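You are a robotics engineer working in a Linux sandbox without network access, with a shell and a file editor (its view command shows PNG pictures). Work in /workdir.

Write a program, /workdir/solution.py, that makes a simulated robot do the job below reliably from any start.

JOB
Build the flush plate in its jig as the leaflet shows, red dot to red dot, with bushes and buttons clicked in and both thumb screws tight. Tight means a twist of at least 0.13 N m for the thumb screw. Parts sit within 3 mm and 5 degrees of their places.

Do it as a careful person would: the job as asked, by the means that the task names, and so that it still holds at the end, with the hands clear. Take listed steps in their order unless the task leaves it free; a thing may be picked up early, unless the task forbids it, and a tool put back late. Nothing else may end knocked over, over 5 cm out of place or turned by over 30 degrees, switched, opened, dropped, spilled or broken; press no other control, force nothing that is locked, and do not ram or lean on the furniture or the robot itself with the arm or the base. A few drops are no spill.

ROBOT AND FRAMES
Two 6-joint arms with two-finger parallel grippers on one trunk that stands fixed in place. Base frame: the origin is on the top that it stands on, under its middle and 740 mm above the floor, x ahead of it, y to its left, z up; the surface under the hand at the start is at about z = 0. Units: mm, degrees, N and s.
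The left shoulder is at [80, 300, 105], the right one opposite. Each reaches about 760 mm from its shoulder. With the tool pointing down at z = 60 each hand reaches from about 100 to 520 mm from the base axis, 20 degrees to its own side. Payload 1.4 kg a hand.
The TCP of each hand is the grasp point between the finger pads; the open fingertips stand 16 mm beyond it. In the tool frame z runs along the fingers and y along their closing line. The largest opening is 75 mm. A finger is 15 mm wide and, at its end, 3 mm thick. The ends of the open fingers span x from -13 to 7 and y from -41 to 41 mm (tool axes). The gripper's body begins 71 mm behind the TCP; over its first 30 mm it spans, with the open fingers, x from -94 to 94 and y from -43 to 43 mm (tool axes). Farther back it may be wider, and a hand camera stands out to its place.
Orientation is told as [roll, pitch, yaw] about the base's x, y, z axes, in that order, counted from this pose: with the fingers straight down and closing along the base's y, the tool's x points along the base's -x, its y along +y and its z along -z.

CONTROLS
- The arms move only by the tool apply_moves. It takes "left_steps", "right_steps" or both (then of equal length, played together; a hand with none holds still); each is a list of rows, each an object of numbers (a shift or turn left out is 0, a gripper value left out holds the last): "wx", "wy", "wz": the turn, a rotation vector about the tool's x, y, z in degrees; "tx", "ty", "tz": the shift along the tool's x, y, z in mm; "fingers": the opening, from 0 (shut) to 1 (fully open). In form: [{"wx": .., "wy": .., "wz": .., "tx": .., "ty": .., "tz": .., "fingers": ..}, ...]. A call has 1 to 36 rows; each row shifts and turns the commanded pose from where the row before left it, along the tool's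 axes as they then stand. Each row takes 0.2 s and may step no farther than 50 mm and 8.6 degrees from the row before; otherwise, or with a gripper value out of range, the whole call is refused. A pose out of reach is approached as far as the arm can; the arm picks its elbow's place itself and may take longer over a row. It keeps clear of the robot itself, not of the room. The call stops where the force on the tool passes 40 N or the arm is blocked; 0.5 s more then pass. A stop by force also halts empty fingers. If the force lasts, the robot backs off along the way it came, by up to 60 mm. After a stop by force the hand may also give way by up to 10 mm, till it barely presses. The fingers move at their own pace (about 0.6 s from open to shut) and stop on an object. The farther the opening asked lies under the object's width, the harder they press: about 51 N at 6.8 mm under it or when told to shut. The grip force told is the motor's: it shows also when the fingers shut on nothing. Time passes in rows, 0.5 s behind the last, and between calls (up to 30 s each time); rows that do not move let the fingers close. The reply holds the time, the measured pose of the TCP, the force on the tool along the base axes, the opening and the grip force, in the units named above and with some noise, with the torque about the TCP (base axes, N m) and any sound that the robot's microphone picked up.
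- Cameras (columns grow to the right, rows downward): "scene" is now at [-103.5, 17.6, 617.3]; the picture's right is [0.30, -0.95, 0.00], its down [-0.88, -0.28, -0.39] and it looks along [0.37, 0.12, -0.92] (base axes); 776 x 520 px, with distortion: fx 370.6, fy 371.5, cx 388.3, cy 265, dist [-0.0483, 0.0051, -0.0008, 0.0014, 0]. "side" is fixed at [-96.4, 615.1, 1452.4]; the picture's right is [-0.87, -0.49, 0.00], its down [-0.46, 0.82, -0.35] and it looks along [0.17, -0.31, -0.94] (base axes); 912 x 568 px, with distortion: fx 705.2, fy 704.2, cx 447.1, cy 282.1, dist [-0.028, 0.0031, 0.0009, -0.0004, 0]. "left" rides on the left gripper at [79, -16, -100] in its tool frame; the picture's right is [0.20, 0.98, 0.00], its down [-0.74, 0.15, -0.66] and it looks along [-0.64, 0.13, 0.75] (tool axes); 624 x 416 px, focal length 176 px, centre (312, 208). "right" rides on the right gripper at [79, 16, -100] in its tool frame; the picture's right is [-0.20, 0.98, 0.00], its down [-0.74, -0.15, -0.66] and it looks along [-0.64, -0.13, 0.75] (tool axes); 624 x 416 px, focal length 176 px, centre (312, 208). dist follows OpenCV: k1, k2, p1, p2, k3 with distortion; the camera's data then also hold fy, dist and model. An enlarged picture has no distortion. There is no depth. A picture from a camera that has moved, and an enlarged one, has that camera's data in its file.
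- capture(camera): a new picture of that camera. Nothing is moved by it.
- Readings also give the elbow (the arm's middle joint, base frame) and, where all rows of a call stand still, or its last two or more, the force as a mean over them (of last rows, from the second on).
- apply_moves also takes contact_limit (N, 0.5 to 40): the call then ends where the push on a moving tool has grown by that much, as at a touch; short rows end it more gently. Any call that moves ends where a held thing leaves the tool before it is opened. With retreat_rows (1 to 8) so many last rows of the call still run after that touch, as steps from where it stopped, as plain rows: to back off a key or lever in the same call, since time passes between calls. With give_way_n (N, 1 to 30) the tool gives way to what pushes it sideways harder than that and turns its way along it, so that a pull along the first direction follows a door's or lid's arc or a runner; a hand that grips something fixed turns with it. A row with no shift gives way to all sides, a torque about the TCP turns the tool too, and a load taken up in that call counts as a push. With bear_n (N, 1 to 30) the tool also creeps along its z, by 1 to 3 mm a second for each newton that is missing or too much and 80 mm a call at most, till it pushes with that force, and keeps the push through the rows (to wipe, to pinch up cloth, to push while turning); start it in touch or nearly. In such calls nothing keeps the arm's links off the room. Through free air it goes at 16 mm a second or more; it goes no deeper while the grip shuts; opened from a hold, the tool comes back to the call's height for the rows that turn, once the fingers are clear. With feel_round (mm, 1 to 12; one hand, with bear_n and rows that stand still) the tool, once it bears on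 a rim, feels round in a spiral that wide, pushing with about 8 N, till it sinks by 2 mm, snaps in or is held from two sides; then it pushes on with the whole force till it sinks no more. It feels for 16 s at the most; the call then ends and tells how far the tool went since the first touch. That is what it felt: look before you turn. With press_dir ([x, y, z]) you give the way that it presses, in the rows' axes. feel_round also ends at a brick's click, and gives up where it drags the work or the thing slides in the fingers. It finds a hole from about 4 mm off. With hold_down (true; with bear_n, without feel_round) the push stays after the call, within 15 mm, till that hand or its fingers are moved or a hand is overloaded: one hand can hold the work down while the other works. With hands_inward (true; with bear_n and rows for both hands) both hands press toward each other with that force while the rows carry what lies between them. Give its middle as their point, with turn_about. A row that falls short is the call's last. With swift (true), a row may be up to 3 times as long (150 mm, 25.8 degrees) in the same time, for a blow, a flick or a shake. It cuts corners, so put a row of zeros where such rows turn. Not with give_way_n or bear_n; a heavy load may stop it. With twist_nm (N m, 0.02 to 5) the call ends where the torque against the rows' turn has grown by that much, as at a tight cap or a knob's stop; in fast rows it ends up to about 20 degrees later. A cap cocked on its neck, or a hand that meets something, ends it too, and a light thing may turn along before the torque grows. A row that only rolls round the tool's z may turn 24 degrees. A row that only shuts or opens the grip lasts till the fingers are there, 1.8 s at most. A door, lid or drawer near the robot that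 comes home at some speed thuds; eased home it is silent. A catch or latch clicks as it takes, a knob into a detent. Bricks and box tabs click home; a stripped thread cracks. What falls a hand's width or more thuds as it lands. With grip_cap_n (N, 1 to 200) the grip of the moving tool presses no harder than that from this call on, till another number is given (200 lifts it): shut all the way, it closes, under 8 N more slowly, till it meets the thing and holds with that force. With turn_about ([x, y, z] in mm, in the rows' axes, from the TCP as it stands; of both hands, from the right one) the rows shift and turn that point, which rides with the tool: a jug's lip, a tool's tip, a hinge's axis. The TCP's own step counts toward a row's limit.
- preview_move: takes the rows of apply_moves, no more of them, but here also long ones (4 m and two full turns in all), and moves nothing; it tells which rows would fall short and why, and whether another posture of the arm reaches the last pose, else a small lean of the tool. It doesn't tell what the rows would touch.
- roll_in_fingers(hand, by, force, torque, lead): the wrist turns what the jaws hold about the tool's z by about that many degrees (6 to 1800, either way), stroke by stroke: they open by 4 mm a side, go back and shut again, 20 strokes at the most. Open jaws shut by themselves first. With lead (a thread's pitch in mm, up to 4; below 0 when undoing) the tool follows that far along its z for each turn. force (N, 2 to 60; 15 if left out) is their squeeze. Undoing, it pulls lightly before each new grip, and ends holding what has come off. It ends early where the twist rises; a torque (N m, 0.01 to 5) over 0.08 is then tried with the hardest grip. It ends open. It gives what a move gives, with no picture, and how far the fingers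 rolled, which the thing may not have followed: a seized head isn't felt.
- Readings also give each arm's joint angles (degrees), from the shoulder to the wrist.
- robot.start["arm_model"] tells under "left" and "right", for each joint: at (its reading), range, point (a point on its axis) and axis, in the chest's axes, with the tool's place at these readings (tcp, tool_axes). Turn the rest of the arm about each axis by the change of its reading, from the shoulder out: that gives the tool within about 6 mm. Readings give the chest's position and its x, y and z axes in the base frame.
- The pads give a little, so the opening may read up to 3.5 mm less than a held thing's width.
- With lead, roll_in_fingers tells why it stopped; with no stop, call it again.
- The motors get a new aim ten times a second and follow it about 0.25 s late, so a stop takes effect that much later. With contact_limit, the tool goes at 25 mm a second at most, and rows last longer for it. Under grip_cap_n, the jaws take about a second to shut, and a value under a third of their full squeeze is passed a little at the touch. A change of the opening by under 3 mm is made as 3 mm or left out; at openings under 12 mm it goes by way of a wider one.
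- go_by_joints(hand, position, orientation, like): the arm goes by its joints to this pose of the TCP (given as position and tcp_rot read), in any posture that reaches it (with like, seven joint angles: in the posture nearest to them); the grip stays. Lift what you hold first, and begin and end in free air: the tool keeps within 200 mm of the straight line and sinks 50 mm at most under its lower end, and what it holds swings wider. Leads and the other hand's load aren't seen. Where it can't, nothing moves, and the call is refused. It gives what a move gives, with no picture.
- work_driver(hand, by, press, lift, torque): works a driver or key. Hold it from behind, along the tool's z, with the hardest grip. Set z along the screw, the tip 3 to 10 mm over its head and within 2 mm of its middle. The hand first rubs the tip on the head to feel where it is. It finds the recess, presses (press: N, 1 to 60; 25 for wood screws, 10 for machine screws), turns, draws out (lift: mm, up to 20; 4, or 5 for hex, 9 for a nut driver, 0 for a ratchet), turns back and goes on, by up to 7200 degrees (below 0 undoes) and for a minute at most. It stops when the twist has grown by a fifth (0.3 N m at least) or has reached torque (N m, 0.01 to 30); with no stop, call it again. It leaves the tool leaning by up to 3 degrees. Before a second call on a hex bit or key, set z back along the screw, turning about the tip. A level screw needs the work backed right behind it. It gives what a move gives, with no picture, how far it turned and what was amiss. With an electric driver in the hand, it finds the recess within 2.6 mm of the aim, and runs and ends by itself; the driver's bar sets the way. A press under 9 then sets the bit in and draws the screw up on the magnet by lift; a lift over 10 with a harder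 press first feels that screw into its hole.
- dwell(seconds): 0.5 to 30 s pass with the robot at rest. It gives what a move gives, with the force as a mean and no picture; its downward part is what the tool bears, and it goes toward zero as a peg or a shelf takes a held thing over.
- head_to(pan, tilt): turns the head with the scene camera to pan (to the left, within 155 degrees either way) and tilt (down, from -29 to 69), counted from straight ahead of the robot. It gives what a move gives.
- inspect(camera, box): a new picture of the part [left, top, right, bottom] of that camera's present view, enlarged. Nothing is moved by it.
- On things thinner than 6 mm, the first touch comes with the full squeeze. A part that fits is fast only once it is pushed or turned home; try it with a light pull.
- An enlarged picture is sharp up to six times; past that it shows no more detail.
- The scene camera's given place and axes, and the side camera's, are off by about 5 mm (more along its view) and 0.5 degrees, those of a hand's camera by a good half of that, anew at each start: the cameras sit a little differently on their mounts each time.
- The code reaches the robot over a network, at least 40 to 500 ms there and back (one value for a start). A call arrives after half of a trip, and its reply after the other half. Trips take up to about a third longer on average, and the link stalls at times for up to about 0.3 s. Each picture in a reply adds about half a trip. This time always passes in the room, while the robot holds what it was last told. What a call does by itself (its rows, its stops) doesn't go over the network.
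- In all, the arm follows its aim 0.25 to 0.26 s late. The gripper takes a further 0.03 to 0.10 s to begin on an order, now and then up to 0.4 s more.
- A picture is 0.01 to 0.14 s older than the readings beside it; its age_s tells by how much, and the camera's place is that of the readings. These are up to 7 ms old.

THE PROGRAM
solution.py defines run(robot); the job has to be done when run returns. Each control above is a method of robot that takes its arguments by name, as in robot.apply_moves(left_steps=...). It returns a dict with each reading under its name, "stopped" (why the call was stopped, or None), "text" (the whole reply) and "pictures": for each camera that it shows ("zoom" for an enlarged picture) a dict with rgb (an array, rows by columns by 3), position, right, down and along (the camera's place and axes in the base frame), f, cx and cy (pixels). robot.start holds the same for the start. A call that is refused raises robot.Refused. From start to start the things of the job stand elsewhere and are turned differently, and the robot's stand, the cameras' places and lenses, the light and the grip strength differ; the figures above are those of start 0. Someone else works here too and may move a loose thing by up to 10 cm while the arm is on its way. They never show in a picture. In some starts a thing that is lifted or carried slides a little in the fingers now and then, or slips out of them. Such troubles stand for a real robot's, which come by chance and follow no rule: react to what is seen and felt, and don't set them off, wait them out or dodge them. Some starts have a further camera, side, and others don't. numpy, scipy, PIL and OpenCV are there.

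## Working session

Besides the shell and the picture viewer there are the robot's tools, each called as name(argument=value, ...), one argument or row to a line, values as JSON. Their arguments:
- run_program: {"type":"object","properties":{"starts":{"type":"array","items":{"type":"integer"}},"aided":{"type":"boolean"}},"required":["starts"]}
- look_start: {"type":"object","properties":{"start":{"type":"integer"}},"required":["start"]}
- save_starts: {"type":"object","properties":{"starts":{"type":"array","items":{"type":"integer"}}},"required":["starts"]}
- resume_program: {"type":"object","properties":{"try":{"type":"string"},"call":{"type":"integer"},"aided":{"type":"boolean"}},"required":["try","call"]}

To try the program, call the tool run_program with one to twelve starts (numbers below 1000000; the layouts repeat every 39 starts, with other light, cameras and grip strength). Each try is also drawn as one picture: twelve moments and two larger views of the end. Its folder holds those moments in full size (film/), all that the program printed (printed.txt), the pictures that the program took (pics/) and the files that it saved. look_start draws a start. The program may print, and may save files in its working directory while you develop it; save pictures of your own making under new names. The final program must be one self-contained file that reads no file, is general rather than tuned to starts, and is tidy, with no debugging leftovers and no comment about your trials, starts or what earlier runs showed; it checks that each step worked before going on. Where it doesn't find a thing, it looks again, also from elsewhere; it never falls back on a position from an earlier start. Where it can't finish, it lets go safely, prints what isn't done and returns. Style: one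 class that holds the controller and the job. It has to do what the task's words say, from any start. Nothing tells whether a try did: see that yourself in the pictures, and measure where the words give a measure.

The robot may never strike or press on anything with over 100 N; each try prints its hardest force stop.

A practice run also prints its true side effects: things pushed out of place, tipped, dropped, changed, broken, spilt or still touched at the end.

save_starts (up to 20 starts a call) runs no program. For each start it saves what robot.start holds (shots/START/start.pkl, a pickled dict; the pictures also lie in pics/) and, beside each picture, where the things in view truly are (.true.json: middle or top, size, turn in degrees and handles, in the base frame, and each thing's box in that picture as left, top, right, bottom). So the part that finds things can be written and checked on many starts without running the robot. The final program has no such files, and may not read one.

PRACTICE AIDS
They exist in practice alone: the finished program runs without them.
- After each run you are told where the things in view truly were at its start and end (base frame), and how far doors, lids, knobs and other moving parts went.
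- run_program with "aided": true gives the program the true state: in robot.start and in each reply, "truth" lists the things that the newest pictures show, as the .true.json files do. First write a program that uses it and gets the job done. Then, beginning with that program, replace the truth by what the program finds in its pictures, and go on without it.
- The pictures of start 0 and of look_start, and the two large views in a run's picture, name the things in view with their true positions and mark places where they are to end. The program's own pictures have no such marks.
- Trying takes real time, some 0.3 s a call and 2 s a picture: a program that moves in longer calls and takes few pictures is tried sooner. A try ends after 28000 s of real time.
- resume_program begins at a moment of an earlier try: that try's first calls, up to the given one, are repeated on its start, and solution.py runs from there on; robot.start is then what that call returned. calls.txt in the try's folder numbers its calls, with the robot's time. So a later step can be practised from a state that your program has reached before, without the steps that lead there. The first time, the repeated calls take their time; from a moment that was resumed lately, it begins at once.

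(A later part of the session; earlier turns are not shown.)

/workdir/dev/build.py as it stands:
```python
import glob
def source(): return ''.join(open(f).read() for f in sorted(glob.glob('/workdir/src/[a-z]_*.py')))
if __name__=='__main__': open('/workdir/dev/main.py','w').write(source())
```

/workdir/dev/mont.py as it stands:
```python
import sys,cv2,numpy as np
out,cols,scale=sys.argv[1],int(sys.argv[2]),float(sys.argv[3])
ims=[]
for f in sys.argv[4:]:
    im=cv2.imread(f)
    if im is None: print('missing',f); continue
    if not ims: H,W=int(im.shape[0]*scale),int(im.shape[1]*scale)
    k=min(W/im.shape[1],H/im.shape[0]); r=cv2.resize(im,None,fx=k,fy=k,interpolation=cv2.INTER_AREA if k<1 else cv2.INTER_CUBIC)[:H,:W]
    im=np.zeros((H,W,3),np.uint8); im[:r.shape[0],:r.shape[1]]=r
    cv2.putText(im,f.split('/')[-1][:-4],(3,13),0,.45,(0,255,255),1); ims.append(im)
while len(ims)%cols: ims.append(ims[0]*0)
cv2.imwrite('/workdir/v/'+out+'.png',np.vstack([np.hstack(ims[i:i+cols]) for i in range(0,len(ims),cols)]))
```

run_program(
  starts=[365,366,367,368,369,371,376,377,380,383,388,389],
  aided=false,
)

```text
start 365: the program ran to its end; ended at 1622 s after 866 calls; force stops 0; side effects: none; picture: runs/049_start365/film.png
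truly, at the start (base frame, mm): back frame middle [107.0, 611.0, 16.0], turned 145.0 degrees; face plate middle [387.0, 608.0, 7.0], turned -84.0 degrees; blue push rod middle [180.0, 106.0, 5.0], turned -160.0 degrees; rocker middle [167.0, -203.0, 5.0], turned -88.0 degrees; green push rod middle [351.0, -213.0, 5.0], turned 168.0 degrees; rocker middle [416.0, -211.0, 5.0], turned 15.0 degrees; spring middle [289.0, 60.0, 45.0], turned -90.0 degrees; spring middle [289.0, 20.0, 45.0], turned -90.0 degrees; spring middle [289.0, -20.0, 45.0], turned -90.0 degrees; spring middle [289.0, -60.0, 45.0], turned -90.0 degrees; guide bush middle [160.0, 186.0, 9.0], turned -87.0 degrees; thumb screw middle [197.0, 190.0, 11.0], turned -87.0 degrees; large button middle [492.0, -115.0, 8.0], turned 35.0 degrees; guide bush middle [413.0, 250.0, 9.0], turned -145.0 degrees; thumb screw middle [400.0, 151.0, 11.0], turned 106.0 degrees; small button middle [416.0, 51.0, 8.0], turned -166.0 degrees
truly, at the end (base frame, mm): back frame middle [295.0, 280.0, 34.0], turned -90.0 degrees; face plate middle [296.0, 279.0, 41.0], turned -90.0 degrees; blue push rod middle [295.0, 341.0, 24.0], turned 168.0 degrees; rocker middle [294.0, 351.0, 46.0], turned 89.0 degrees; green push rod middle [295.0, 217.0, 24.0], turned -8.0 degrees; rocker middle [295.0, 207.0, 46.0], turned -90.0 degrees; spring middle [277.0, 293.0, 37.0], turned -46.0 degrees; spring middle [313.0, 293.0, 37.0], turned -92.0 degrees; spring middle [277.0, 239.0, 37.0], turned -91.0 degrees; spring middle [313.0, 239.0, 37.0], turned -3.0 degrees; guide bush middle [295.0, 218.0, 23.0], turned -10.0 degrees; thumb screw middle [296.0, 166.0, 45.0], turned 101.0 degrees; large button middle [295.0, 323.0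, 48.0], turned -90.0 degrees; guide bush middle [295.0, 342.0, 23.0], turned -113.0 degrees; thumb screw middle [295.0, 394.0, 45.0], turned 165.0 degrees; small button middle [295.0, 220.0, 48.0], turned -90.0 degrees
Setback while trying to put in a screw: the left arm falls short
The flush plate is built.

start 366: the program ran to its end; ended at 1604 s after 909 calls; force stops 0; side effects: none; picture: runs/049_start366/film.png
truly, at the start (base frame, mm): back frame middle [198.0, 574.0, 16.0], turned -109.0 degrees; face plate middle [451.0, 494.0, 7.0], turned 168.0 degrees; blue push rod middle [142.0, -66.0, 5.0], turned -158.0 degrees; rocker middle [459.0, -15.0, 5.0], turned 138.0 degrees; green push rod middle [405.0, -179.0, 5.0], turned -135.0 degrees; rocker middle [134.0, -145.0, 5.0], turned 66.0 degrees; spring middle [289.0, -40.0, 45.0], turned -90.0 degrees; spring middle [289.0, -80.0, 45.0], turned -90.0 degrees; spring middle [289.0, -120.0, 45.0], turned -90.0 degrees; spring middle [289.0, -160.0, 45.0], turned -90.0 degrees; guide bush middle [263.0, -388.0, 9.0], turned 159.0 degrees; thumb screw middle [269.0, -295.0, 11.0], turned -28.0 degrees; large button middle [414.0, -97.0, 8.0], turned -17.0 degrees; guide bush middle [435.0, 166.0, 9.0], turned -164.0 degrees; thumb screw middle [167.0, 39.0, 11.0], turned -60.0 degrees; small button middle [409.0, 75.0, 8.0], turned 91.0 degrees
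truly, at the end (base frame, mm): back frame middle [295.0, 180.0, 34.0], turned -90.0 degrees; face plate middle [295.0, 179.0, 41.0], turned -90.0 degrees; blue push rod middle [294.0, 241.0, 24.0], turned -6.0 degrees; rocker middle [293.0, 251.0, 46.0], turned 89.0 degrees; green push rod middle [295.0, 117.0, 24.0], turned -59.0 degrees; rocker middle [294.0, 107.0, 46.0], turned -88.0 degrees; spring middle [277.0, 193.0, 37.0], turned -87.0 degrees; spring middle [312.0, 193.0, 37.0], turned -14.0 degrees; spring middle [278.0, 139.0, 37.0], turned -104.0 degrees; spring middle [313.0, 140.0, 37.0], turned -5.0 degrees; guide bush middle [295.0, 118.0, 23.0], turned -61.0 degrees; thumb screw middle [295.0, 66.0, 45.0], turned -166.0 degrees; large button middle [295.0, 223.0, 48.0], turned -90.0 degrees; guide bush middle [295.0, 242.0, 23.0], turned -125.0 degrees; thumb screw middle [294.0, 294.0, 45.0], turned 86.0 degrees; small button middle [295.0, 120.0, 48.0], turned 91.0 degrees
The flush plate is built.

start 367: the program ran to its end; ended at 413 s after 326 calls; force stops 0; side effects: fp rocker0 is still touched; picture: runs/049_start367/film.png
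truly, at the start (base frame, mm): back frame middle [159.0, 690.0, 16.0], turned -117.0 degrees; face plate middle [393.0, 603.0, 7.0], turned 98.0 degrees; blue push rod middle [623.0, -20.0, 6.0], turned -99.0 degrees; rocker middle [538.0, 14.0, 5.0], turned 26.0 degrees; green push rod middle [436.0, -233.0, 5.0], turned -140.0 degrees; rocker middle [82.0, -121.0, 5.0], turned 135.0 degrees; spring middle [304.0, 55.0, 45.0], turned -90.0 degrees; spring middle [304.0, 15.0, 45.0], turned -90.0 degrees; spring middle [304.0, -25.0, 45.0], turned -90.0 degrees; spring middle [304.0, -65.0, 45.0], turned -90.0 degrees; guide bush middle [161.0, 52.0, 9.0], turned -19.0 degrees; thumb screw middle [505.0, 46.0, 11.0], turned -126.0 degrees; large button middle [463.0, 332.0, 8.0], turned 106.0 degrees; guide bush middle [126.0, -222.0, 9.0], turned 115.0 degrees; thumb screw middle [379.0, 7.0, 11.0], turned 77.0 degrees; small button middle [393.0, -96.0, 8.0], turned -96.0 degrees
truly, at the end (base frame, mm): back frame middle [296.0, 281.0, 34.0], turned -90.0 degrees; face plate middle [393.0, 603.0, 7.0], turned 98.0 degrees; blue push rod middle [295.0, 343.0, 24.0], turned -172.0 degrees; rocker middle [228.0, 577.0, 192.0], turned -118.0 degrees; green push rod middle [296.0, 219.0, 24.0], turned 129.0 degrees; rocker middle [82.0, -121.0, 5.0], turned 135.0 degrees; spring middle [304.0, 55.0, 45.0], turned -90.0 degrees; spring middle [304.0, 15.0, 45.0], turned -90.0 degrees; spring middle [304.0, -25.0, 45.0], turned -90.0 degrees; spring middle [304.0, -65.0, 45.0], turned -90.0 degrees; guide bush middle [296.0, 343.0, 23.0], turned -48.0 degrees; thumb screw middle [505.0, 46.0, 11.0], turned -126.0 degrees; large button middle [463.0, 332.0,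 8.0], turned 106.0 degrees; guide bush middle [296.0, 219.0, 23.0], turned -48.0 degrees; thumb screw middle [379.0, 7.0, 11.0], turned 77.0 degrees; small button middle [393.0, -96.0, 8.0], turned -96.0 degrees
Setback while trying to put in a rocker: something holds the left hand back
Setback while trying to put in a rocker: there is no place to lay the rocker down
Setback while trying to put in a rocker: there is no place to lay the rocker down
Setback while trying to put in a rocker: there is no place to lay the rocker down
Setback while trying to put in a rocker: there is no place to lay the rocker down
Setback while trying to put in a rocker: there is no place to lay the rocker down
Setback while trying to put in a rocker: there is no place to lay the rocker down
Setback while trying to put in a rocker: there is no place to lay the rocker down
Setback while trying to put in a rocker: there is no place to lay the rocker down
Setback while trying to put in a rocker: there is no place to lay the rocker down
Setback while trying to put in a rocker: there is no place to lay the rocker down
Setback while trying to put in a rocker: there is no place to lay the rocker down
Setback while trying to put in a rocker: there is no place to lay the rocker down
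Setback while trying to put in a rocker: there is no place to lay the rocker down
Setback while trying to put in a rocker: there is no place to lay the rocker down
Setback while trying to clear the hands: there is no place to lay the rocker down
Not done: put in a rocker, put in a rocker, put in a spring, put in a spring, put in a spring, put in a spring, look over the inner parts, put in a plate, put in a screw, put in a screw, tighten a screw, tighten a screw, look over the inner parts, put in a large button, put in a small button, click in a large button, click in a small button

start 368: the program ran to its end; ended at 1231 s after 830 calls; force stops 0; side effects: none; picture: runs/049_start368/film.png
truly, at the start (base frame, mm): back frame middle [185.0, 399.0, 16.0], turned 84.0 degrees; face plate middle [446.0, 546.0, 7.0], turned -88.0 degrees; blue push rod middle [383.0, -161.0, 5.0], turned -17.0 degrees; rocker middle [438.0, -275.0, 5.0], turned -86.0 degrees; green push rod middle [323.0, -112.0, 5.0], turned 76.0 degrees; rocker middle [502.0, -321.0, 5.0], turned 154.0 degrees; spring middle [249.0, -185.0, 45.0], turned -98.0 degrees; spring middle [244.0, -224.0, 45.0], turned -98.0 degrees; spring middle [239.0, -264.0, 45.0], turned -98.0 degrees; spring middle [233.0, -304.0, 45.0], turned -98.0 degrees; guide bush middle [451.0, -204.0, 9.0], turned 179.0 degrees; thumb screw middle [506.0, -213.0, 11.0], turned -166.0 degrees; large button middle [408.0, -413.0, 8.0], turned 159.0 degrees; guide bush middle [177.0, -26.0, 9.0], turned -149.0 degrees; thumb screw middle [406.0, -107.0, 11.0], turned 153.0 degrees; small button middle [359.0, -242.0, 8.0], turned 6.0 degrees
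truly, at the end (base frame, mm): back frame middle [294.0, 80.0, 34.0], turned -90.0 degrees; face plate middle [294.0, 79.0, 41.0], turned -90.0 degrees; blue push rod middle [294.0, 142.0, 24.0], turned -9.0 degrees; rocker middle [293.0, 152.0, 46.0], turned 89.0 degrees; green push rod middle [294.0, 18.0, 24.0], turned -169.0 degrees; rocker middle [295.0, 8.0, 46.0], turned -91.0 degrees; spring middle [276.0, 93.0, 37.0], turned -122.0 degrees; spring middle [312.0, 94.0, 37.0], turned -13.0 degrees; spring middle [276.0, 39.0, 37.0], turned 29.0 degrees; spring middle [313.0, 39.0, 37.0], turned -14.0 degrees; guide bush middle [294.0, 18.0, 23.0], turned -174.0 degrees; thumb screw middle [294.0, -34.0, 45.0], turned -166.0 degrees; large button middle [294.0, 123.0, 48.0], turned -90.0 degrees; guide bush middle [294.0, 142.0, 23.0], turned -138.0 degrees; thumb screw middle [294.0, 194.0, 45.0], turned 44.0 degrees; small button middle [294.0, 20.0, 48.0], turned 90.0 degrees
The flush plate is built.

start 369: the program ran to its end; ended at 1208 s after 837 calls; force stops 0; side effects: none; picture: runs/049_start369/film.png
truly, at the start (base frame, mm): back frame middle [104.0, 581.0, 16.0], turned -103.0 degrees; face plate middle [387.0, 562.0, 7.0], turned 120.0 degrees; blue push rod middle [178.0, 86.0, 5.0], turned -147.0 degrees; rocker middle [379.0, 55.0, 5.0], turned 22.0 degrees; green push rod middle [443.0, -247.0, 5.0], turned -66.0 degrees; rocker middle [86.0, 128.0, 5.0], turned 69.0 degrees; spring middle [289.0, 60.0, 45.0], turned -90.0 degrees; spring middle [289.0, 20.0, 45.0], turned -90.0 degrees; spring middle [289.0, -20.0, 45.0], turned -90.0 degrees; spring middle [289.0, -60.0, 45.0], turned -90.0 degrees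; guide bush middle [476.0, 79.0, 9.0], turned 106.0 degrees; thumb screw middle [388.0, 102.0, 11.0], turned -81.0 degrees; large button middle [482.0, 277.0, 8.0], turned -130.0 degrees; guide bush middle [360.0, -10.0, 9.0], turned -119.0 degrees; thumb screw middle [400.0, -108.0, 11.0], turned 72.0 degrees; small button middle [444.0, -181.0, 8.0], turned 13.0 degrees
truly, at the end (base frame, mm): back frame middle [294.0, 279.0, 34.0], turned -90.0 degrees; face plate middle [294.0, 279.0, 41.0], turned -90.0 degrees; blue push rod middle [294.0, 341.0, 24.0], turned -166.0 degrees; rocker middle [295.0, 351.0, 46.0], turned 90.0 degrees; green push rod middle [294.0, 217.0, 24.0], turned -9.0 degrees; rocker middle [294.0, 207.0, 46.0], turned -90.0 degrees; spring middle [276.0, 294.0, 37.0], turned -42.0 degrees; spring middle [313.0, 293.0, 37.0], turned -45.0 degrees; spring middle [276.0, 239.0, 37.0], turned -58.0 degrees; spring middle [312.0, 239.0, 37.0], turned -61.0 degrees; guide bush middle [294.0, 217.0, 23.0], turned -102.0 degrees; thumb screw middle [294.0, 393.0, 45.0], turned 66.0 degrees; large button middle [294.0, 322.0, 48.0], turned -90.0 degrees; guide bush middle [294.0, 341.0, 23.0], turned 153.0 degrees; thumb screw middle [294.0, 165.0, 45.0], turned 159.0 degrees; small button middle [294.0, 219.0, 48.0], turned -90.0 degrees
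Setback while trying to put in a plate: the plate does not sit in its place
The flush plate is built.

start 371: the program ran to its end; ended at 1257 s after 901 calls; force stops 0; side effects: none; picture: runs/049_start371/film.png
truly, at the start (base frame, mm): back frame middle [244.0, 593.0, 16.0], turned -75.0 degrees; face plate middle [508.0, 540.0, 7.0], turned -30.0 degrees; blue push rod middle [367.0, -322.0, 5.0], turned -108.0 degrees; rocker middle [392.0, -241.0, 5.0], turned 65.0 degrees; green push rod middle [180.0, -178.0, 5.0], turned 31.0 degrees; rocker middle [457.0, 7.0, 5.0], turned 76.0 degrees; spring middle [295.0, -50.0, 45.0], turned -90.0 degrees; spring middle [295.0, -90.0, 45.0], turned -90.0 degrees; spring middle [296.0, -130.0, 45.0], turned -90.0 degrees; spring middle [296.0, -170.0, 45.0], turned -90.0 degrees; guide bush middle [145.0, 45.0, 9.0], turned 111.0 degrees; thumb screw middle [445.0, -241.0, 11.0], turned 64.0 degrees; large button middle [466.0, 144.0, 8.0], turned -64.0 degrees; guide bush middle [539.0, -78.0, 9.0], turned 178.0 degrees; thumb screw middle [457.0, -301.0, 11.0], turned 147.0 degrees; small button middle [457.0, -141.0, 8.0], turned 153.0 degrees
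truly, at the end (base frame, mm): back frame middle [295.0, 180.0, 34.0], turned -90.0 degrees; face plate middle [294.0, 180.0, 41.0], turned -90.0 degrees; blue push rod middle [294.0, 242.0, 24.0], turned 150.0 degrees; rocker middle [294.0, 108.0, 46.0], turned -90.0 degrees; green push rod middle [295.0, 117.0, 24.0], turned 101.0 degrees; rocker middle [294.0, 252.0, 46.0], turned 89.0 degrees; spring middle [276.0, 193.0, 37.0], turned -74.0 degrees; spring middle [312.0, 194.0, 37.0], turned -11.0 degrees; spring middle [277.0, 140.0, 37.0], turned -43.0 degrees; spring middle [313.0, 140.0, 37.0], turned -103.0 degrees; guide bush middle [295.0, 242.0, 23.0], turned 20.0 degrees; thumb screw middle [295.0, 66.0, 45.0], turned -169.0 degrees; large button middle [295.0, 223.0, 48.0], turned -90.0 degrees; guide bush middle [295.0, 118.0, 23.0], turned -114.0 degrees; thumb screw middle [295.0, 294.0, 45.0], turned 125.0 degrees; small button middle [295.0, 120.0, 48.0], turned -90.0 degrees
The flush plate is built.

start 376: the program ran to its end; ended at 4971 s after 2666 calls; force stops 0; side effects: none; picture: runs/049_start376/film.png
truly, at the start (base frame, mm): back frame middle [147.0, 33.0, 16.0], turned -100.0 degrees; face plate middle [531.0, 151.0, 7.0], turned -150.0 degrees; blue push rod middle [75.0, -545.0, 5.0], turned -145.0 degrees; rocker middle [457.0, -735.0, 5.0], turned -136.0 degrees; green push rod middle [406.0, -692.0, 5.0], turned 11.0 degrees; rocker middle [484.0, -523.0, 5.0], turned -40.0 degrees; spring middle [275.0, -449.0, 45.0], turned -85.0 degrees; spring middle [278.0, -489.0, 45.0], turned -85.0 degrees; spring middle [282.0, -529.0, 45.0], turned -85.0 degrees; spring middle [285.0, -569.0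, 45.0], turned -85.0 degrees; guide bush middle [469.0, -251.0, 9.0], turned 71.0 degrees; thumb screw middle [175.0, -341.0, 15.0], turned 173.0 degrees; large button middle [473.0, -363.0, 8.0], turned 35.0 degrees; guide bush middle [246.0, -722.0, 9.0], turned 89.0 degrees; thumb screw middle [365.0, -428.0, 11.0], turned 127.0 degrees; small button middle [382.0, -530.0, 8.0], turned 95.0 degrees
truly, at the end (base frame, mm): back frame middle [296.0, -220.0, 34.0], turned -90.0 degrees; face plate middle [531.0, 151.0, 7.0], turned -150.0 degrees; blue push rod middle [296.0, -157.0, 24.0], turned 169.0 degrees; rocker middle [296.0, -292.0, 46.0], turned -90.0 degrees; green push rod middle [296.0, -282.0, 24.0], turned 77.0 degrees; rocker middle [296.0, -148.0, 46.0], turned 91.0 degrees; spring middle [278.0, -205.0, 37.0], turned -75.0 degrees; spring middle [314.0, -205.0, 37.0], turned -59.0 degrees; spring middle [277.0, -260.0, 37.0], turned -44.0 degrees; spring middle [314.0, -260.0, 37.0], turned 30.0 degrees; guide bush middle [296.0, -158.0, 23.0], turned 113.0 degrees; thumb screw middle [175.0, -341.0, 15.0], turned 173.0 degrees; large button middle [473.0, -363.0, 8.0], turned 35.0 degrees; guide bush middle [296.0, -282.0, 23.0], turned -2.0 degrees; thumb screw middle [365.0, -428.0, 11.0], turned 127.0 degrees; small button middle [382.0, -530.0, 8.0], turned 95.0 degrees
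Setback while trying to put in a plate: the plate cannot be got hold of
Setback while trying to put in a plate: the plate cannot be got hold of
Setback while trying to put in a plate: the plate cannot be got hold of
Setback while trying to put in a plate: the plate cannot be got hold of
Setback while trying to put in a plate: the plate cannot be got hold of
Setback while trying to put in a plate: the plate cannot be got hold of
Setback while trying to put in a plate: the plate cannot be got hold of
Setback while trying to put in a plate: the plate cannot be got hold of
Setback while trying to put in a plate: the plate cannot be got hold of
Setback while trying to put in a plate: the plate cannot be got hold of
Setback while trying to put in a plate: the plate cannot be got hold of
Setback while trying to put in a plate: the plate cannot be got hold of
Setback while trying to put in a plate: the plate cannot be got hold of
Setback while trying to put in a plate: the plate cannot be got hold of
Setback while trying to put in a plate: the plate cannot be got hold of
Not done: put in a plate, put in a screw, put in a screw, tighten a screw, tighten a screw, put in a large button, put in a small button, click in a large button, click in a small button

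start 377: the program ran to its end; ended at 1472 s after 966 calls; force stops 0; side effects: none; picture: runs/049_start377/film.png
truly, at the start (base frame, mm): back frame middle [163.0, -16.0, 16.0], turned -96.0 degrees; face plate middle [430.0, -13.0, 7.0], turned -77.0 degrees; blue push rod middle [50.0, -478.0, 5.0], turned 18.0 degrees; rocker middle [79.0, -725.0, 5.0], turned 41.0 degrees; green push rod middle [122.0, -491.0, 5.0], turned -72.0 degrees; rocker middle [367.0, -631.0, 5.0], turned -63.0 degrees; spring middle [289.0, -540.0, 45.0], turned -90.0 degrees; spring middle [289.0, -580.0, 45.0], turned -90.0 degrees; spring middle [289.0, -620.0, 45.0], turned -90.0 degrees; spring middle [289.0, -660.0, 45.0], turned -90.0 degrees; guide bush middle [473.0, -527.0, 9.0], turned 118.0 degrees; thumb screw middle [141.0, -402.0, 11.0], turned 170.0 degrees; large button middle [438.0, -244.0, 8.0], turned -157.0 degrees; guide bush middle [593.0, -742.0, 9.0], turned 60.0 degrees; thumb screw middle [337.0, -514.0, 11.0], turned -124.0 degrees; small button middle [476.0, -659.0, 8.0], turned 46.0 degrees
truly, at the end (base frame, mm): back frame middle [295.0, -320.0, 34.0], turned -90.0 degrees; face plate middle [295.0, -321.0, 41.0], turned -89.0 degrees; blue push rod middle [294.0, -258.0, 24.0], turned 37.0 degrees; rocker middle [294.0, -248.0, 46.0], turned 91.0 degrees; green push rod middle [295.0, -383.0, 24.0], turned 6.0 degrees; rocker middle [296.0, -392.0, 46.0], turned -89.0 degrees; spring middle [276.0, -307.0, 37.0], turned -42.0 degrees; spring middle [312.0, -306.0, 37.0], turned -90.0 degrees; spring middle [277.0, -361.0, 37.0], turned -73.0 degrees; spring middle [313.0, -360.0, 37.0], turned 1.0 degrees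; guide bush middle [295.0, -258.0, 23.0], turned -179.0 degrees; thumb screw middle [296.0, -434.0, 45.0], turned 123.0 degrees; large button middle [295.0, -277.0, 48.0], turned -89.0 degrees; guide bush middle [295.0, -382.0, 23.0], turned -170.0 degrees; thumb screw middle [294.0, -206.0, 45.0], turned 113.0 degrees; small button middle [295.0, -380.0, 48.0], turned 91.0 degrees
The flush plate is built.

start 380: the program ran to its end; ended at 1233 s after 820 calls; force stops 0; side effects: none; picture: runs/049_start380/film.png
truly, at the start (base frame, mm): back frame middle [149.0, 573.0, 16.0], turned 28.0 degrees; face plate middle [516.0, 639.0, 7.0], turned -154.0 degrees; blue push rod middle [150.0, -158.0, 5.0], turned -56.0 degrees; rocker middle [96.0, -32.0, 5.0], turned 61.0 degrees; green push rod middle [235.0, 44.0, 22.0], turned -106.0 degrees; rocker middle [413.0, 202.0, 5.0], turned -62.0 degrees; spring middle [286.0, 45.0, 45.0], turned -86.0 degrees; spring middle [289.0, 5.0, 45.0], turned -86.0 degrees; spring middle [292.0, -35.0, 45.0], turned -86.0 degrees; spring middle [295.0, -75.0, 45.0], turned -86.0 degrees; guide bush middle [64.0, 74.0, 9.0], turned -33.0 degrees; thumb screw middle [226.0, 103.0, 11.0], turned -165.0 degrees; large button middle [493.0, 225.0, 8.0], turned -103.0 degrees; guide bush middle [578.0, -12.0, 9.0], turned 178.0 degrees; thumb screw middle [377.0, -163.0, 11.0], turned -48.0 degrees; small button middle [470.0, 77.0, 8.0], turned 30.0 degrees
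truly, at the end (base frame, mm): back frame middle [295.0, 280.0, 34.0], turned -90.0 degrees; face plate middle [296.0, 280.0, 41.0], turned -90.0 degrees; blue push rod middle [294.0, 342.0, 24.0], turned -176.0 degrees; rocker middle [295.0, 208.0, 46.0], turned -90.0 degrees; green push rod middle [295.0, 218.0, 24.0], turned 64.0 degrees; rocker middle [295.0, 352.0, 46.0], turned 91.0 degrees; spring middle [277.0, 294.0, 37.0], turned -43.0 degrees; spring middle [313.0, 294.0, 37.0], turned -73.0 degrees; spring middle [277.0, 239.0, 37.0], turned -89.0 degrees; spring middle [313.0, 240.0, 37.0], turned 2.0 degrees; guide bush middle [295.0, 342.0, 23.0], turned -136.0 degrees; thumb screw middle [296.0, 166.0, 45.0], turned 118.0 degrees; large button middle [295.0, 323.0, 48.0], turned -90.0 degrees; guide bush middle [295.0, 218.0, 23.0], turned -92.0 degrees; thumb screw middle [295.0, 394.0, 45.0], turned 87.0 degrees; small button middle [295.0, 220.0, 48.0], turned -90.0 degrees
The flush plate is built.

start 383: the program ran to its end; ended at 1148 s after 795 calls; force stops 0; side effects: none; picture: runs/049_start383/film.png
truly, at the start (base frame, mm): back frame middle [135.0, 585.0, 16.0], turned -161.0 degrees; face plate middle [462.0, 460.0, 7.0], turned 90.0 degrees; blue push rod middle [354.0, -127.0, 5.0], turned 155.0 degrees; rocker middle [89.0, -116.0, 5.0], turned -139.0 degrees; green push rod middle [601.0, -3.0, 5.0], turned 126.0 degrees; rocker middle [480.0, 181.0, 5.0], turned -138.0 degrees; spring middle [289.0, 60.0, 45.0], turned -90.0 degrees; spring middle [289.0, 20.0, 45.0], turned -90.0 degrees; spring middle [289.0, -20.0, 45.0], turned -90.0 degrees; spring middle [289.0, -60.0, 45.0], turned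 -90.0 degrees; guide bush middle [159.0, -150.0, 9.0], turned -36.0 degrees; thumb screw middle [244.0, 59.0, 27.0], turned 136.0 degrees; large button middle [472.0, 30.0, 8.0], turned -104.0 degrees; guide bush middle [393.0, -41.0, 9.0], turned -178.0 degrees; thumb screw middle [163.0, 62.0, 11.0], turned 41.0 degrees; small button middle [373.0, 45.0, 8.0], turned 89.0 degrees
truly, at the end (base frame, mm): back frame middle [295.0, 280.0, 34.0], turned -90.0 degrees; face plate middle [296.0, 279.0, 41.0], turned -90.0 degrees; blue push rod middle [295.0, 341.0, 24.0], turned 140.0 degrees; rocker middle [295.0, 208.0, 46.0], turned -90.0 degrees; green push rod middle [296.0, 217.0, 24.0], turned 11.0 degrees; rocker middle [295.0, 351.0, 46.0], turned 90.0 degrees; spring middle [277.0, 294.0, 37.0], turned -60.0 degrees; spring middle [314.0, 293.0, 37.0], turned -90.0 degrees; spring middle [277.0, 239.0, 37.0], turned -90.0 degrees; spring middle [314.0, 239.0, 37.0], turned -30.0 degrees; guide bush middle [295.0, 342.0, 23.0], turned -140.0 degrees; thumb screw middle [295.0, 394.0, 45.0], turned -158.0 degrees; large button middle [295.0, 323.0, 48.0], turned -90.0 degrees; guide bush middle [295.0, 218.0, 23.0], turned -152.0 degrees; thumb screw middle [296.0, 166.0, 45.0], turned 154.0 degrees; small button middle [295.0, 220.0, 48.0], turned 90.0 degrees
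The flush plate is built.

start 388: the program ran to its end; ended at 1145 s after 844 calls; force stops 0; side effects: none; picture: runs/049_start388/film.png
truly, at the start (base frame, mm): back frame middle [57.0, 556.0, 16.0], turned 40.0 degrees; face plate middle [427.0, 728.0, 7.0], turned 28.0 degrees; blue push rod middle [407.0, 171.0, 5.0], turned -174.0 degrees; rocker middle [80.0, 47.0, 5.0], turned -77.0 degrees; green push rod middle [297.0, 157.0, 5.0], turned -59.0 degrees; rocker middle [464.0, -6.0, 5.0], turned 36.0 degrees; spring middle [215.0, 111.0, 45.0], turned -85.0 degrees; spring middle [218.0, 71.0, 45.0], turned -85.0 degrees; spring middle [222.0, 31.0, 45.0], turned -85.0 degrees; spring middle [225.0, -8.0, 45.0], turned -85.0 degrees; guide bush middle [449.0, 145.0, 9.0], turned -145.0 degrees; thumb screw middle [279.0, -161.0, 11.0], turned -146.0 degrees; large button middle [409.0, 273.0, 8.0], turned -107.0 degrees; guide bush middle [367.0, -27.0, 9.0], turned -125.0 degrees; thumb screw middle [354.0, -116.0, 11.0], turned 5.0 degrees; small button middle [321.0, 48.0, 8.0], turned -92.0 degrees
truly, at the end (base frame, mm): back frame middle [245.0, 329.0, 34.0], turned -90.0 degrees; face plate middle [246.0, 329.0, 41.0], turned -90.0 degrees; blue push rod middle [245.0, 391.0, 24.0], turned -157.0 degrees; rocker middle [245.0, 257.0, 46.0], turned -90.0 degrees; green push rod middle [245.0, 267.0, 24.0], turned 44.0 degrees; rocker middle [245.0, 401.0, 46.0], turned 90.0 degrees; spring middle [227.0, 343.0, 37.0], turned -30.0 degrees; spring middle [263.0, 344.0, 37.0], turned -58.0 degrees; spring middle [227.0, 290.0, 37.0], turned -75.0 degrees; spring middle [263.0, 289.0, 37.0], turned -14.0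 degrees; guide bush middle [245.0, 267.0, 23.0], turned 106.0 degrees; thumb screw middle [245.0, 443.0, 45.0], turned -94.0 degrees; large button middle [245.0, 372.0, 48.0], turned -90.0 degrees; guide bush middle [245.0, 391.0, 23.0], turned -57.0 degrees; thumb screw middle [246.0, 215.0, 45.0], turned 155.0 degrees; small button middle [245.0, 269.0, 48.0], turned -89.0 degrees
Setback while trying to put in a rocker: the rocker cannot be put in as it is held
The flush plate is built.

start 389: the program ran to its end; ended at 1350 s after 825 calls; force stops 0; side effects: none; picture: runs/049_start389/film.png
truly, at the start (base frame, mm): back frame middle [168.0, 507.0, 16.0], turned -2.0 degrees; face plate middle [426.0, 608.0, 7.0], turned -106.0 degrees; blue push rod middle [145.0, -168.0, 5.0], turned 123.0 degrees; rocker middle [422.0, -159.0, 5.0], turned -126.0 degrees; green push rod middle [136.0, 130.0, 5.0], turned -49.0 degrees; rocker middle [454.0, -66.0, 5.0], turned 80.0 degrees; spring middle [307.0, -64.0, 45.0], turned -92.0 degrees; spring middle [305.0, -104.0, 45.0], turned -92.0 degrees; spring middle [304.0, -144.0, 45.0], turned -92.0 degrees; spring middle [302.0, -184.0, 45.0], turned -92.0 degrees; guide bush middle [151.0, 5.0, 9.0], turned -175.0 degrees; thumb screw middle [185.0, -90.0, 11.0], turned -29.0 degrees; large button middle [452.0, 43.0, 8.0], turned 121.0 degrees; guide bush middle [363.0, -117.0, 9.0], turned -86.0 degrees; thumb screw middle [243.0, -300.0, 15.0], turned 124.0 degrees; small button middle [455.0, -251.0, 8.0], turned -78.0 degrees
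truly, at the end (base frame, mm): back frame middle [295.0, 180.0, 34.0], turned -90.0 degrees; face plate middle [295.0, 179.0, 41.0], turned -90.0 degrees; blue push rod middle [294.0, 241.0, 24.0], turned 16.0 degrees; rocker middle [295.0, 107.0, 46.0], turned -90.0 degrees; green push rod middle [295.0, 118.0, 24.0], turned 39.0 degrees; rocker middle [295.0, 251.0, 46.0], turned 90.0 degrees; spring middle [277.0, 193.0, 37.0], turned -15.0 degrees; spring middle [313.0, 194.0, 37.0], turned -60.0 degrees; spring middle [313.0, 140.0, 37.0], turned -119.0 degrees; spring middle [277.0, 139.0, 37.0], turned -88.0 degrees; guide bush middle [295.0, 242.0, 23.0], turned 155.0 degrees; thumb screw middle [295.0, 294.0, 45.0], turned 101.0 degrees; large button middle [295.0, 223.0, 48.0], turned 90.0 degrees; guide bush middle [295.0, 118.0, 23.0], turned 11.0 degrees; thumb screw middle [295.0, 66.0, 45.0], turned -33.0 degrees; small button middle [295.0, 120.0, 48.0], turned 90.0 degrees
The flush plate is built.
```

View /workdir/runs/049_start376/film.png

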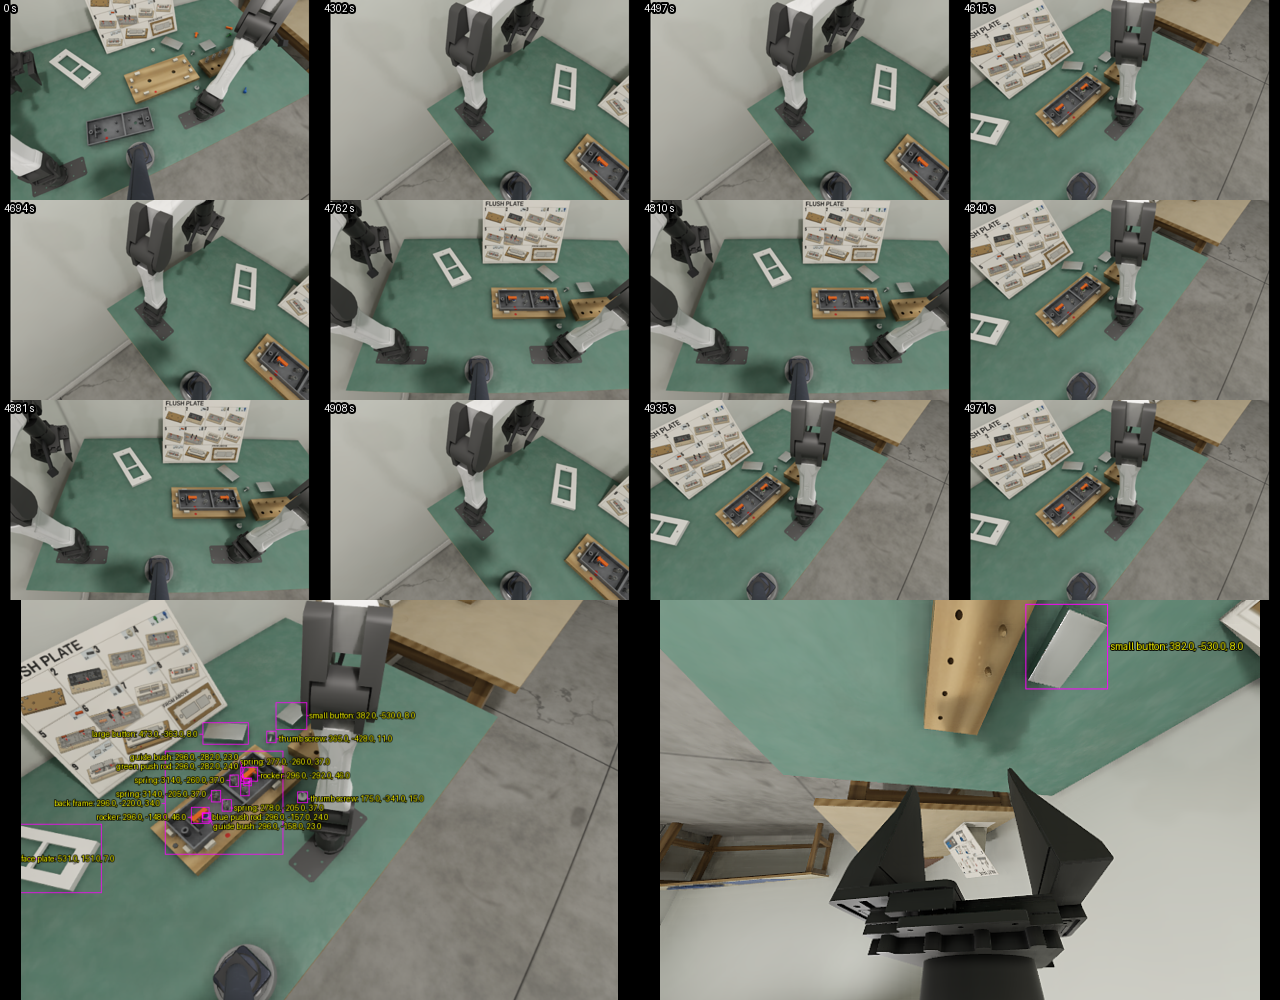

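```bash
cd /workdir; awk '$1>=270 {printf "%s:%s:%s ", $1,$2,substr($4,1,4)}' runs/049_start367/calls.txt | cut -c1-1500; echo; ls runs/049_start367/pics | grep png | sort -n | tail -32 | tr '\n' ' '; echo; awk '$1>=440 && $1<=560 {printf "%s:%s:%s ", $1,$2,substr($4,1,4)}' runs/049_start376/calls.txt | cut -c1-2400
```

```text
270:355.9:appl 271:356.9:appl 272:357.8:appl 273:358.1:insp 274:359.4:appl 275:360.3:appl 276:361.3:appl 277:361.6:insp 278:362.9:appl 279:363.8:appl 280:365.4:appl 281:365.6:insp 282:366.9:appl 283:367.9:appl 284:369.6:appl 285:369.9:insp 286:371.2:appl 287:372.1:appl 288:373.9:appl 289:374.2:insp 290:375.4:appl 291:376.4:appl 292:378.2:appl 293:378.4:insp 294:379.7:appl 295:380.6:appl 296:382.4:appl 297:382.6:insp 298:383.9:appl 299:384.9:appl 300:387.0:appl 301:387.3:insp 302:388.5:appl 303:389.5:appl 304:390.5:appl 305:390.7:insp 306:392.0:appl 307:392.9:appl 308:393.9:appl 309:394.2:insp 310:395.4:appl 311:396.4:appl 312:397.3:appl 313:397.6:insp 314:398.8:appl 315:399.8:appl 316:400.8:appl 317:401.0:insp 318:402.3:appl 319:403.2:appl 320:404.2:appl 321:404.4:insp 322:405.7:appl 323:406.6:appl 324:407.6:appl 325:407.9:insp 326:412.9:appl 

237_zoom.png 243_zoom.png 246_right.png 247_zoom.png 250_zoom.png 259_right.png 260_zoom.png 264_left.png 265_zoom.png 266_zoom.png 270_zoom.png 277_zoom.png 279_left.png 280_zoom.png 282_zoom.png 288_zoom.png 297_zoom.png 303_zoom.png 307_zoom.png 311_zoom.png 315_zoom.png 319_zoom.png 324_zoom.png 328_zoom.png 332_zoom.png 336_zoom.png 340_zoom.png 345_zoom.png 349_zoom.png 353_zoom.png 357_zoom.png 361_zoom.png 
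440:613.4:insp 441:614.0:capt 442:614.7:insp 443:615.3:capt 444:616.0:insp 445:616.5:capt 446:617.2:insp 447:617.8:capt 448:618.4:insp 449:619.0:capt 450:619.6:insp 451:623.6:appl 452:628.3:appl 453:628.7:insp 454:629.2:capt 455:633.0:appl 456:633.4:capt 457:638.5:appl 458:638.8:capt 459:642.5:appl 460:642.8:capt 461:643.5:insp 462:651.1:appl 463:652.2:appl 464:654.1:head 465:654.5:capt 466:655.7:insp 467:657.9:head 468:658.2:capt 469:661.0:head 470:661.4:capt 471:665.3:appl 472:665.6:capt 473:666.3:insp 474:674.9:appl 475:675.9:appl 476:677.9:head 477:678.2:capt 478:679.4:insp 479:681.5:head 480:681.9:capt 481:684.6:head 482:685.0:capt 483:689.0:appl 484:689.3:capt 485:689.9:insp 486:697.3:appl 487:698.4:appl 488:700.3:head 489:700.6:capt 490:701.9:insp 491:704.1:head 492:704.5:capt 493:707.3:head 494:707.6:capt 495:711.5:appl 496:711.8:capt 497:712.4:insp 498:720.5:appl 499:721.6:appl 500:723.6:head 501:723.9:capt 502:725.1:insp 503:727.3:head 504:727.6:capt 505:730.4:head 506:730.7:capt 507:734.6:appl 508:734.9:capt 509:735.5:insp 510:743.1:appl 511:744.2:appl 512:746.1:head 513:746.5:capt 514:747.8:insp 515:750.0:head 516:750.4:capt 517:753.1:head 518:753.5:capt 519:757.3:appl 520:757.6:capt 521:758.2:insp 522:765.8:appl 523:766.9:appl 524:768.8:head 525:769.2:capt 526:770.4:insp 527:772.5:head 528:772.9:capt 529:775.7:head 530:776.1:capt 531:779.9:appl 532:780.2:capt 533:780.8:insp 534:789.3:appl 535:790.4:appl 536:792.4:head 537:792.7:capt 538:793.9:insp 539:796.1:head 540:796.5:capt 541:799.3:head 542:799.6:capt 543:803.5:appl 544:803.8:capt 545:804.4:insp 546:811.2:appl 547:812.3:appl 548:814.2:head 549:814.5:capt 550:815.8:insp 551:817.9:head 552:818.3:capt 553:821.0:head 554:821.4:capt 555:825.2:appl 556:825.6:capt 557:826.2:insp 558:834.8:appl 559:835.8:appl 560:837.7:head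 
```

```bash
cd /workdir/runs/049_start376/pics && L=$(ls | grep png | sort -n | awk -F_ '$1>=490 && $1<=560' | grep -v scene | head -12); echo $L; python3 /workdir/dev/mont.py m376 3 0.68 $L; ls | grep left.png | sort -n | head -20 | tr '\n' ' '; cd ../../049_start367/pics; python3 /workdir/dev/mont.py m367 3 0.68 264_left.png 265_zoom.png 270_zoom.png 277_zoom.png 279_left.png 280_zoom.png 282_zoom.png 288_zoom.png 297_zoom.png 303_zoom.png 307_zoom.png 361_zoom.png
```

```text
490_right.png 491_zoom.png 494_zoom.png 495_left.png 497_left.png 499_left.png 501_left.png 502_zoom.png 508_zoom.png 514_left.png 515_zoom.png 520_zoom.png
000_left.png 495_left.png 497_left.png 499_left.png 501_left.png 514_left.png 526_left.png 538_left.png 550_left.png 562_left.png 574_left.png 586_left.png 598_left.png 610_left.png 622_left.png 634_left.png 639_left.png 650_left.png 662_left.png 674_left.png 
```

View /workdir/v/m376.png

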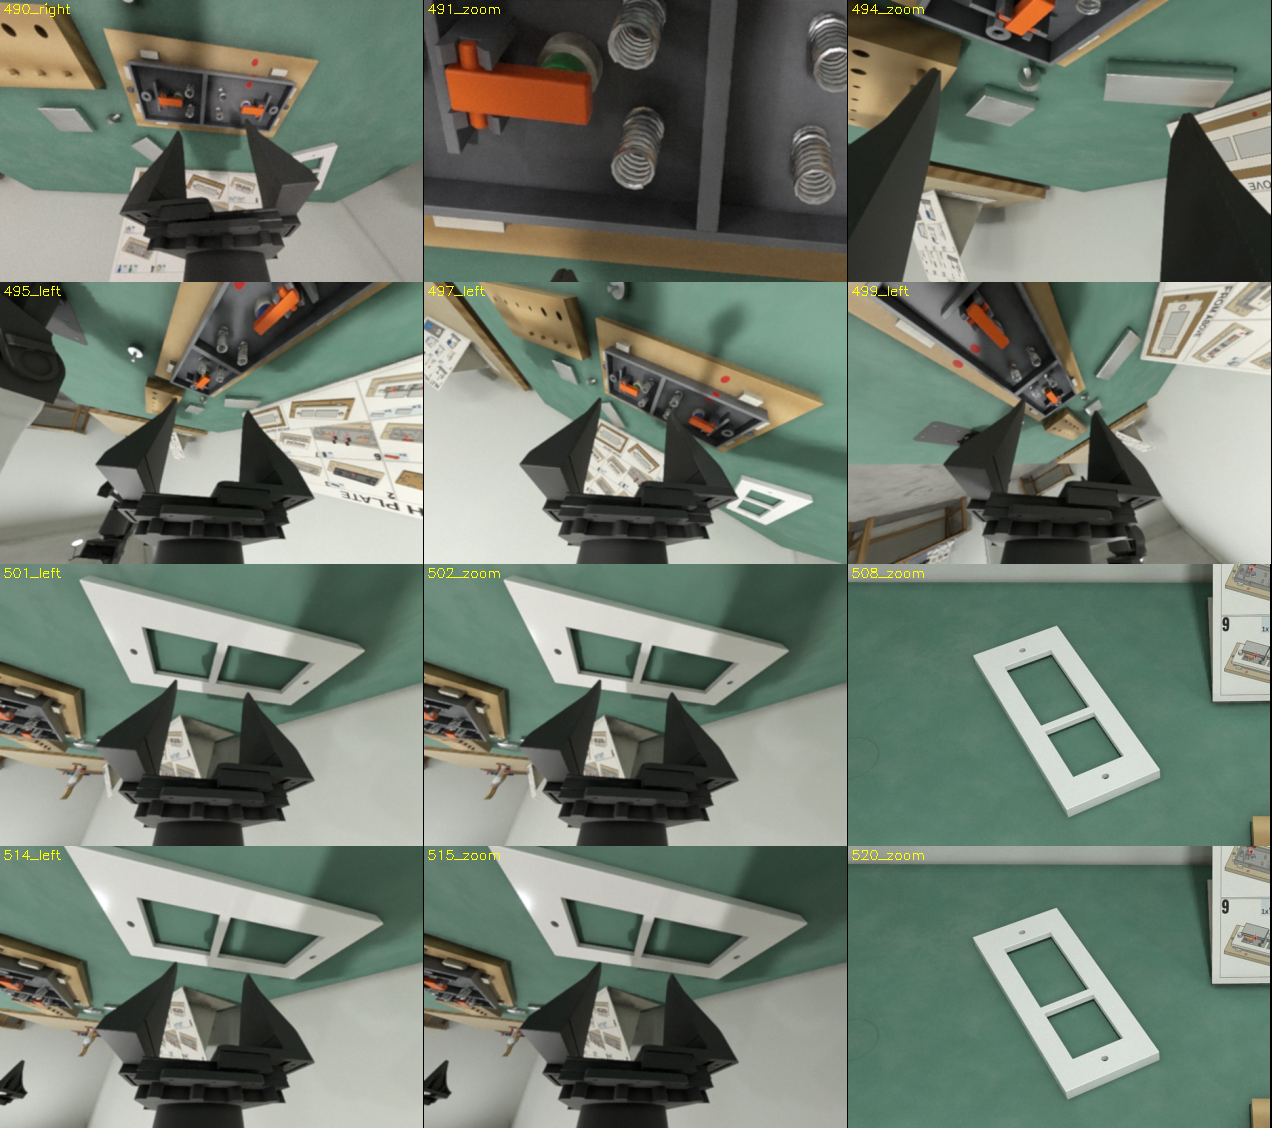

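View /workdir/v/m367.png

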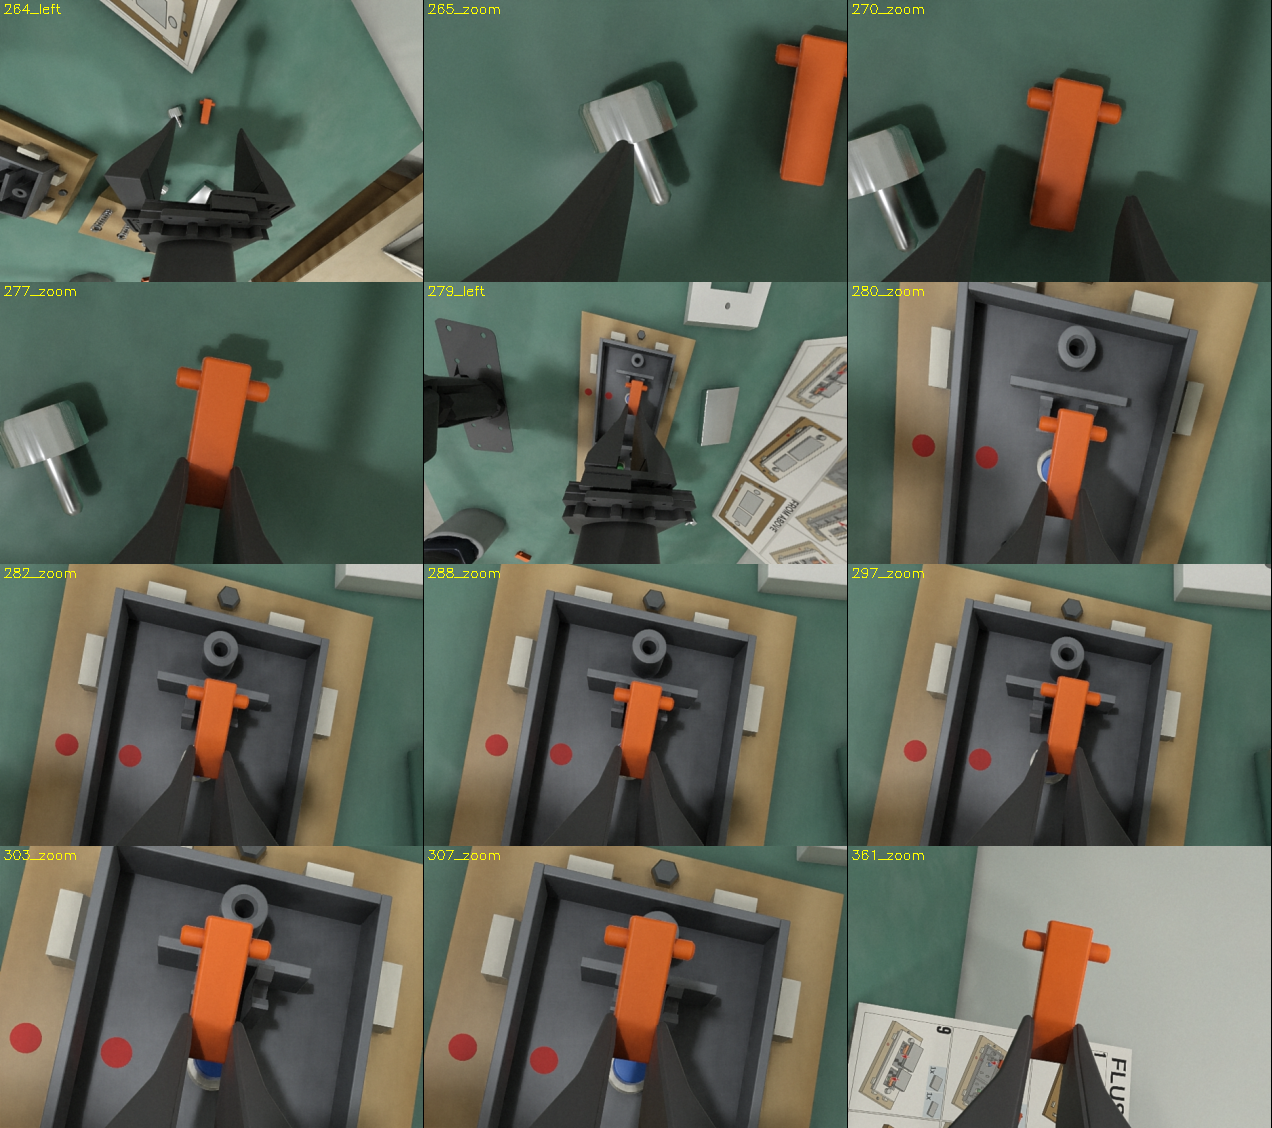

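```bash
cd /workdir && sed -n 140,160p dev/hooks.py | cut -c1-220; cp dev/head.txt solution.py; echo "N['limit']=500; N['most']=2
run=guard(full)" >> solution.py
```

```text
        log('STEP',name,a[0].name if a else ''); f(self,*a)
        log('DONE',name,*((a[0].name,a[0].fast,rel(self,a[0].thing,a[0].base,a[0].place)) if a else ('lost',[t.name for t in self.lost()])))
        dump(self,f"c{N['calls']}.pkl")
for name in('survey','fit','click','tighten','review'): job(name)
@wrap('sits')
def _(f,self,hand,step):
    r=f(self,hand,step)
    if not r: log('SITS',step.name,r,rel(self,step.thing,step.base,step.place))
    return r
def full(robot):
    b=Builder(Spy(robot)); b.work()
@wrap('follow')
def _(f,self,hand,waypoints,*a,**k):
    q0=self.joints(hand); l0=self.lead[hand].copy(); r=f(self,hand,waypoints,*a,**k)
    pickle.dump(('follow',dict(hand=hand,q0=q0,l0=l0,goal=waypoints[-1],q1=self.joints(hand),l1=self.lead[hand].copy(),n=N['calls'],prev=waypoints[-2] if len(waypoints)>1 else q0),{}),REC); return r
NAMES={'back frame':'frame','face plate':'plate','blue push rod':'blue rod','green push rod':'green rod','guide bush':'bush','thumb screw':'screw'}
def survey_only(robot):
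    b=Builder(Spy(robot)); b.survey(); dump(b,'survey.pkl'); print('lost',[t.name for t in b.lost()])
```

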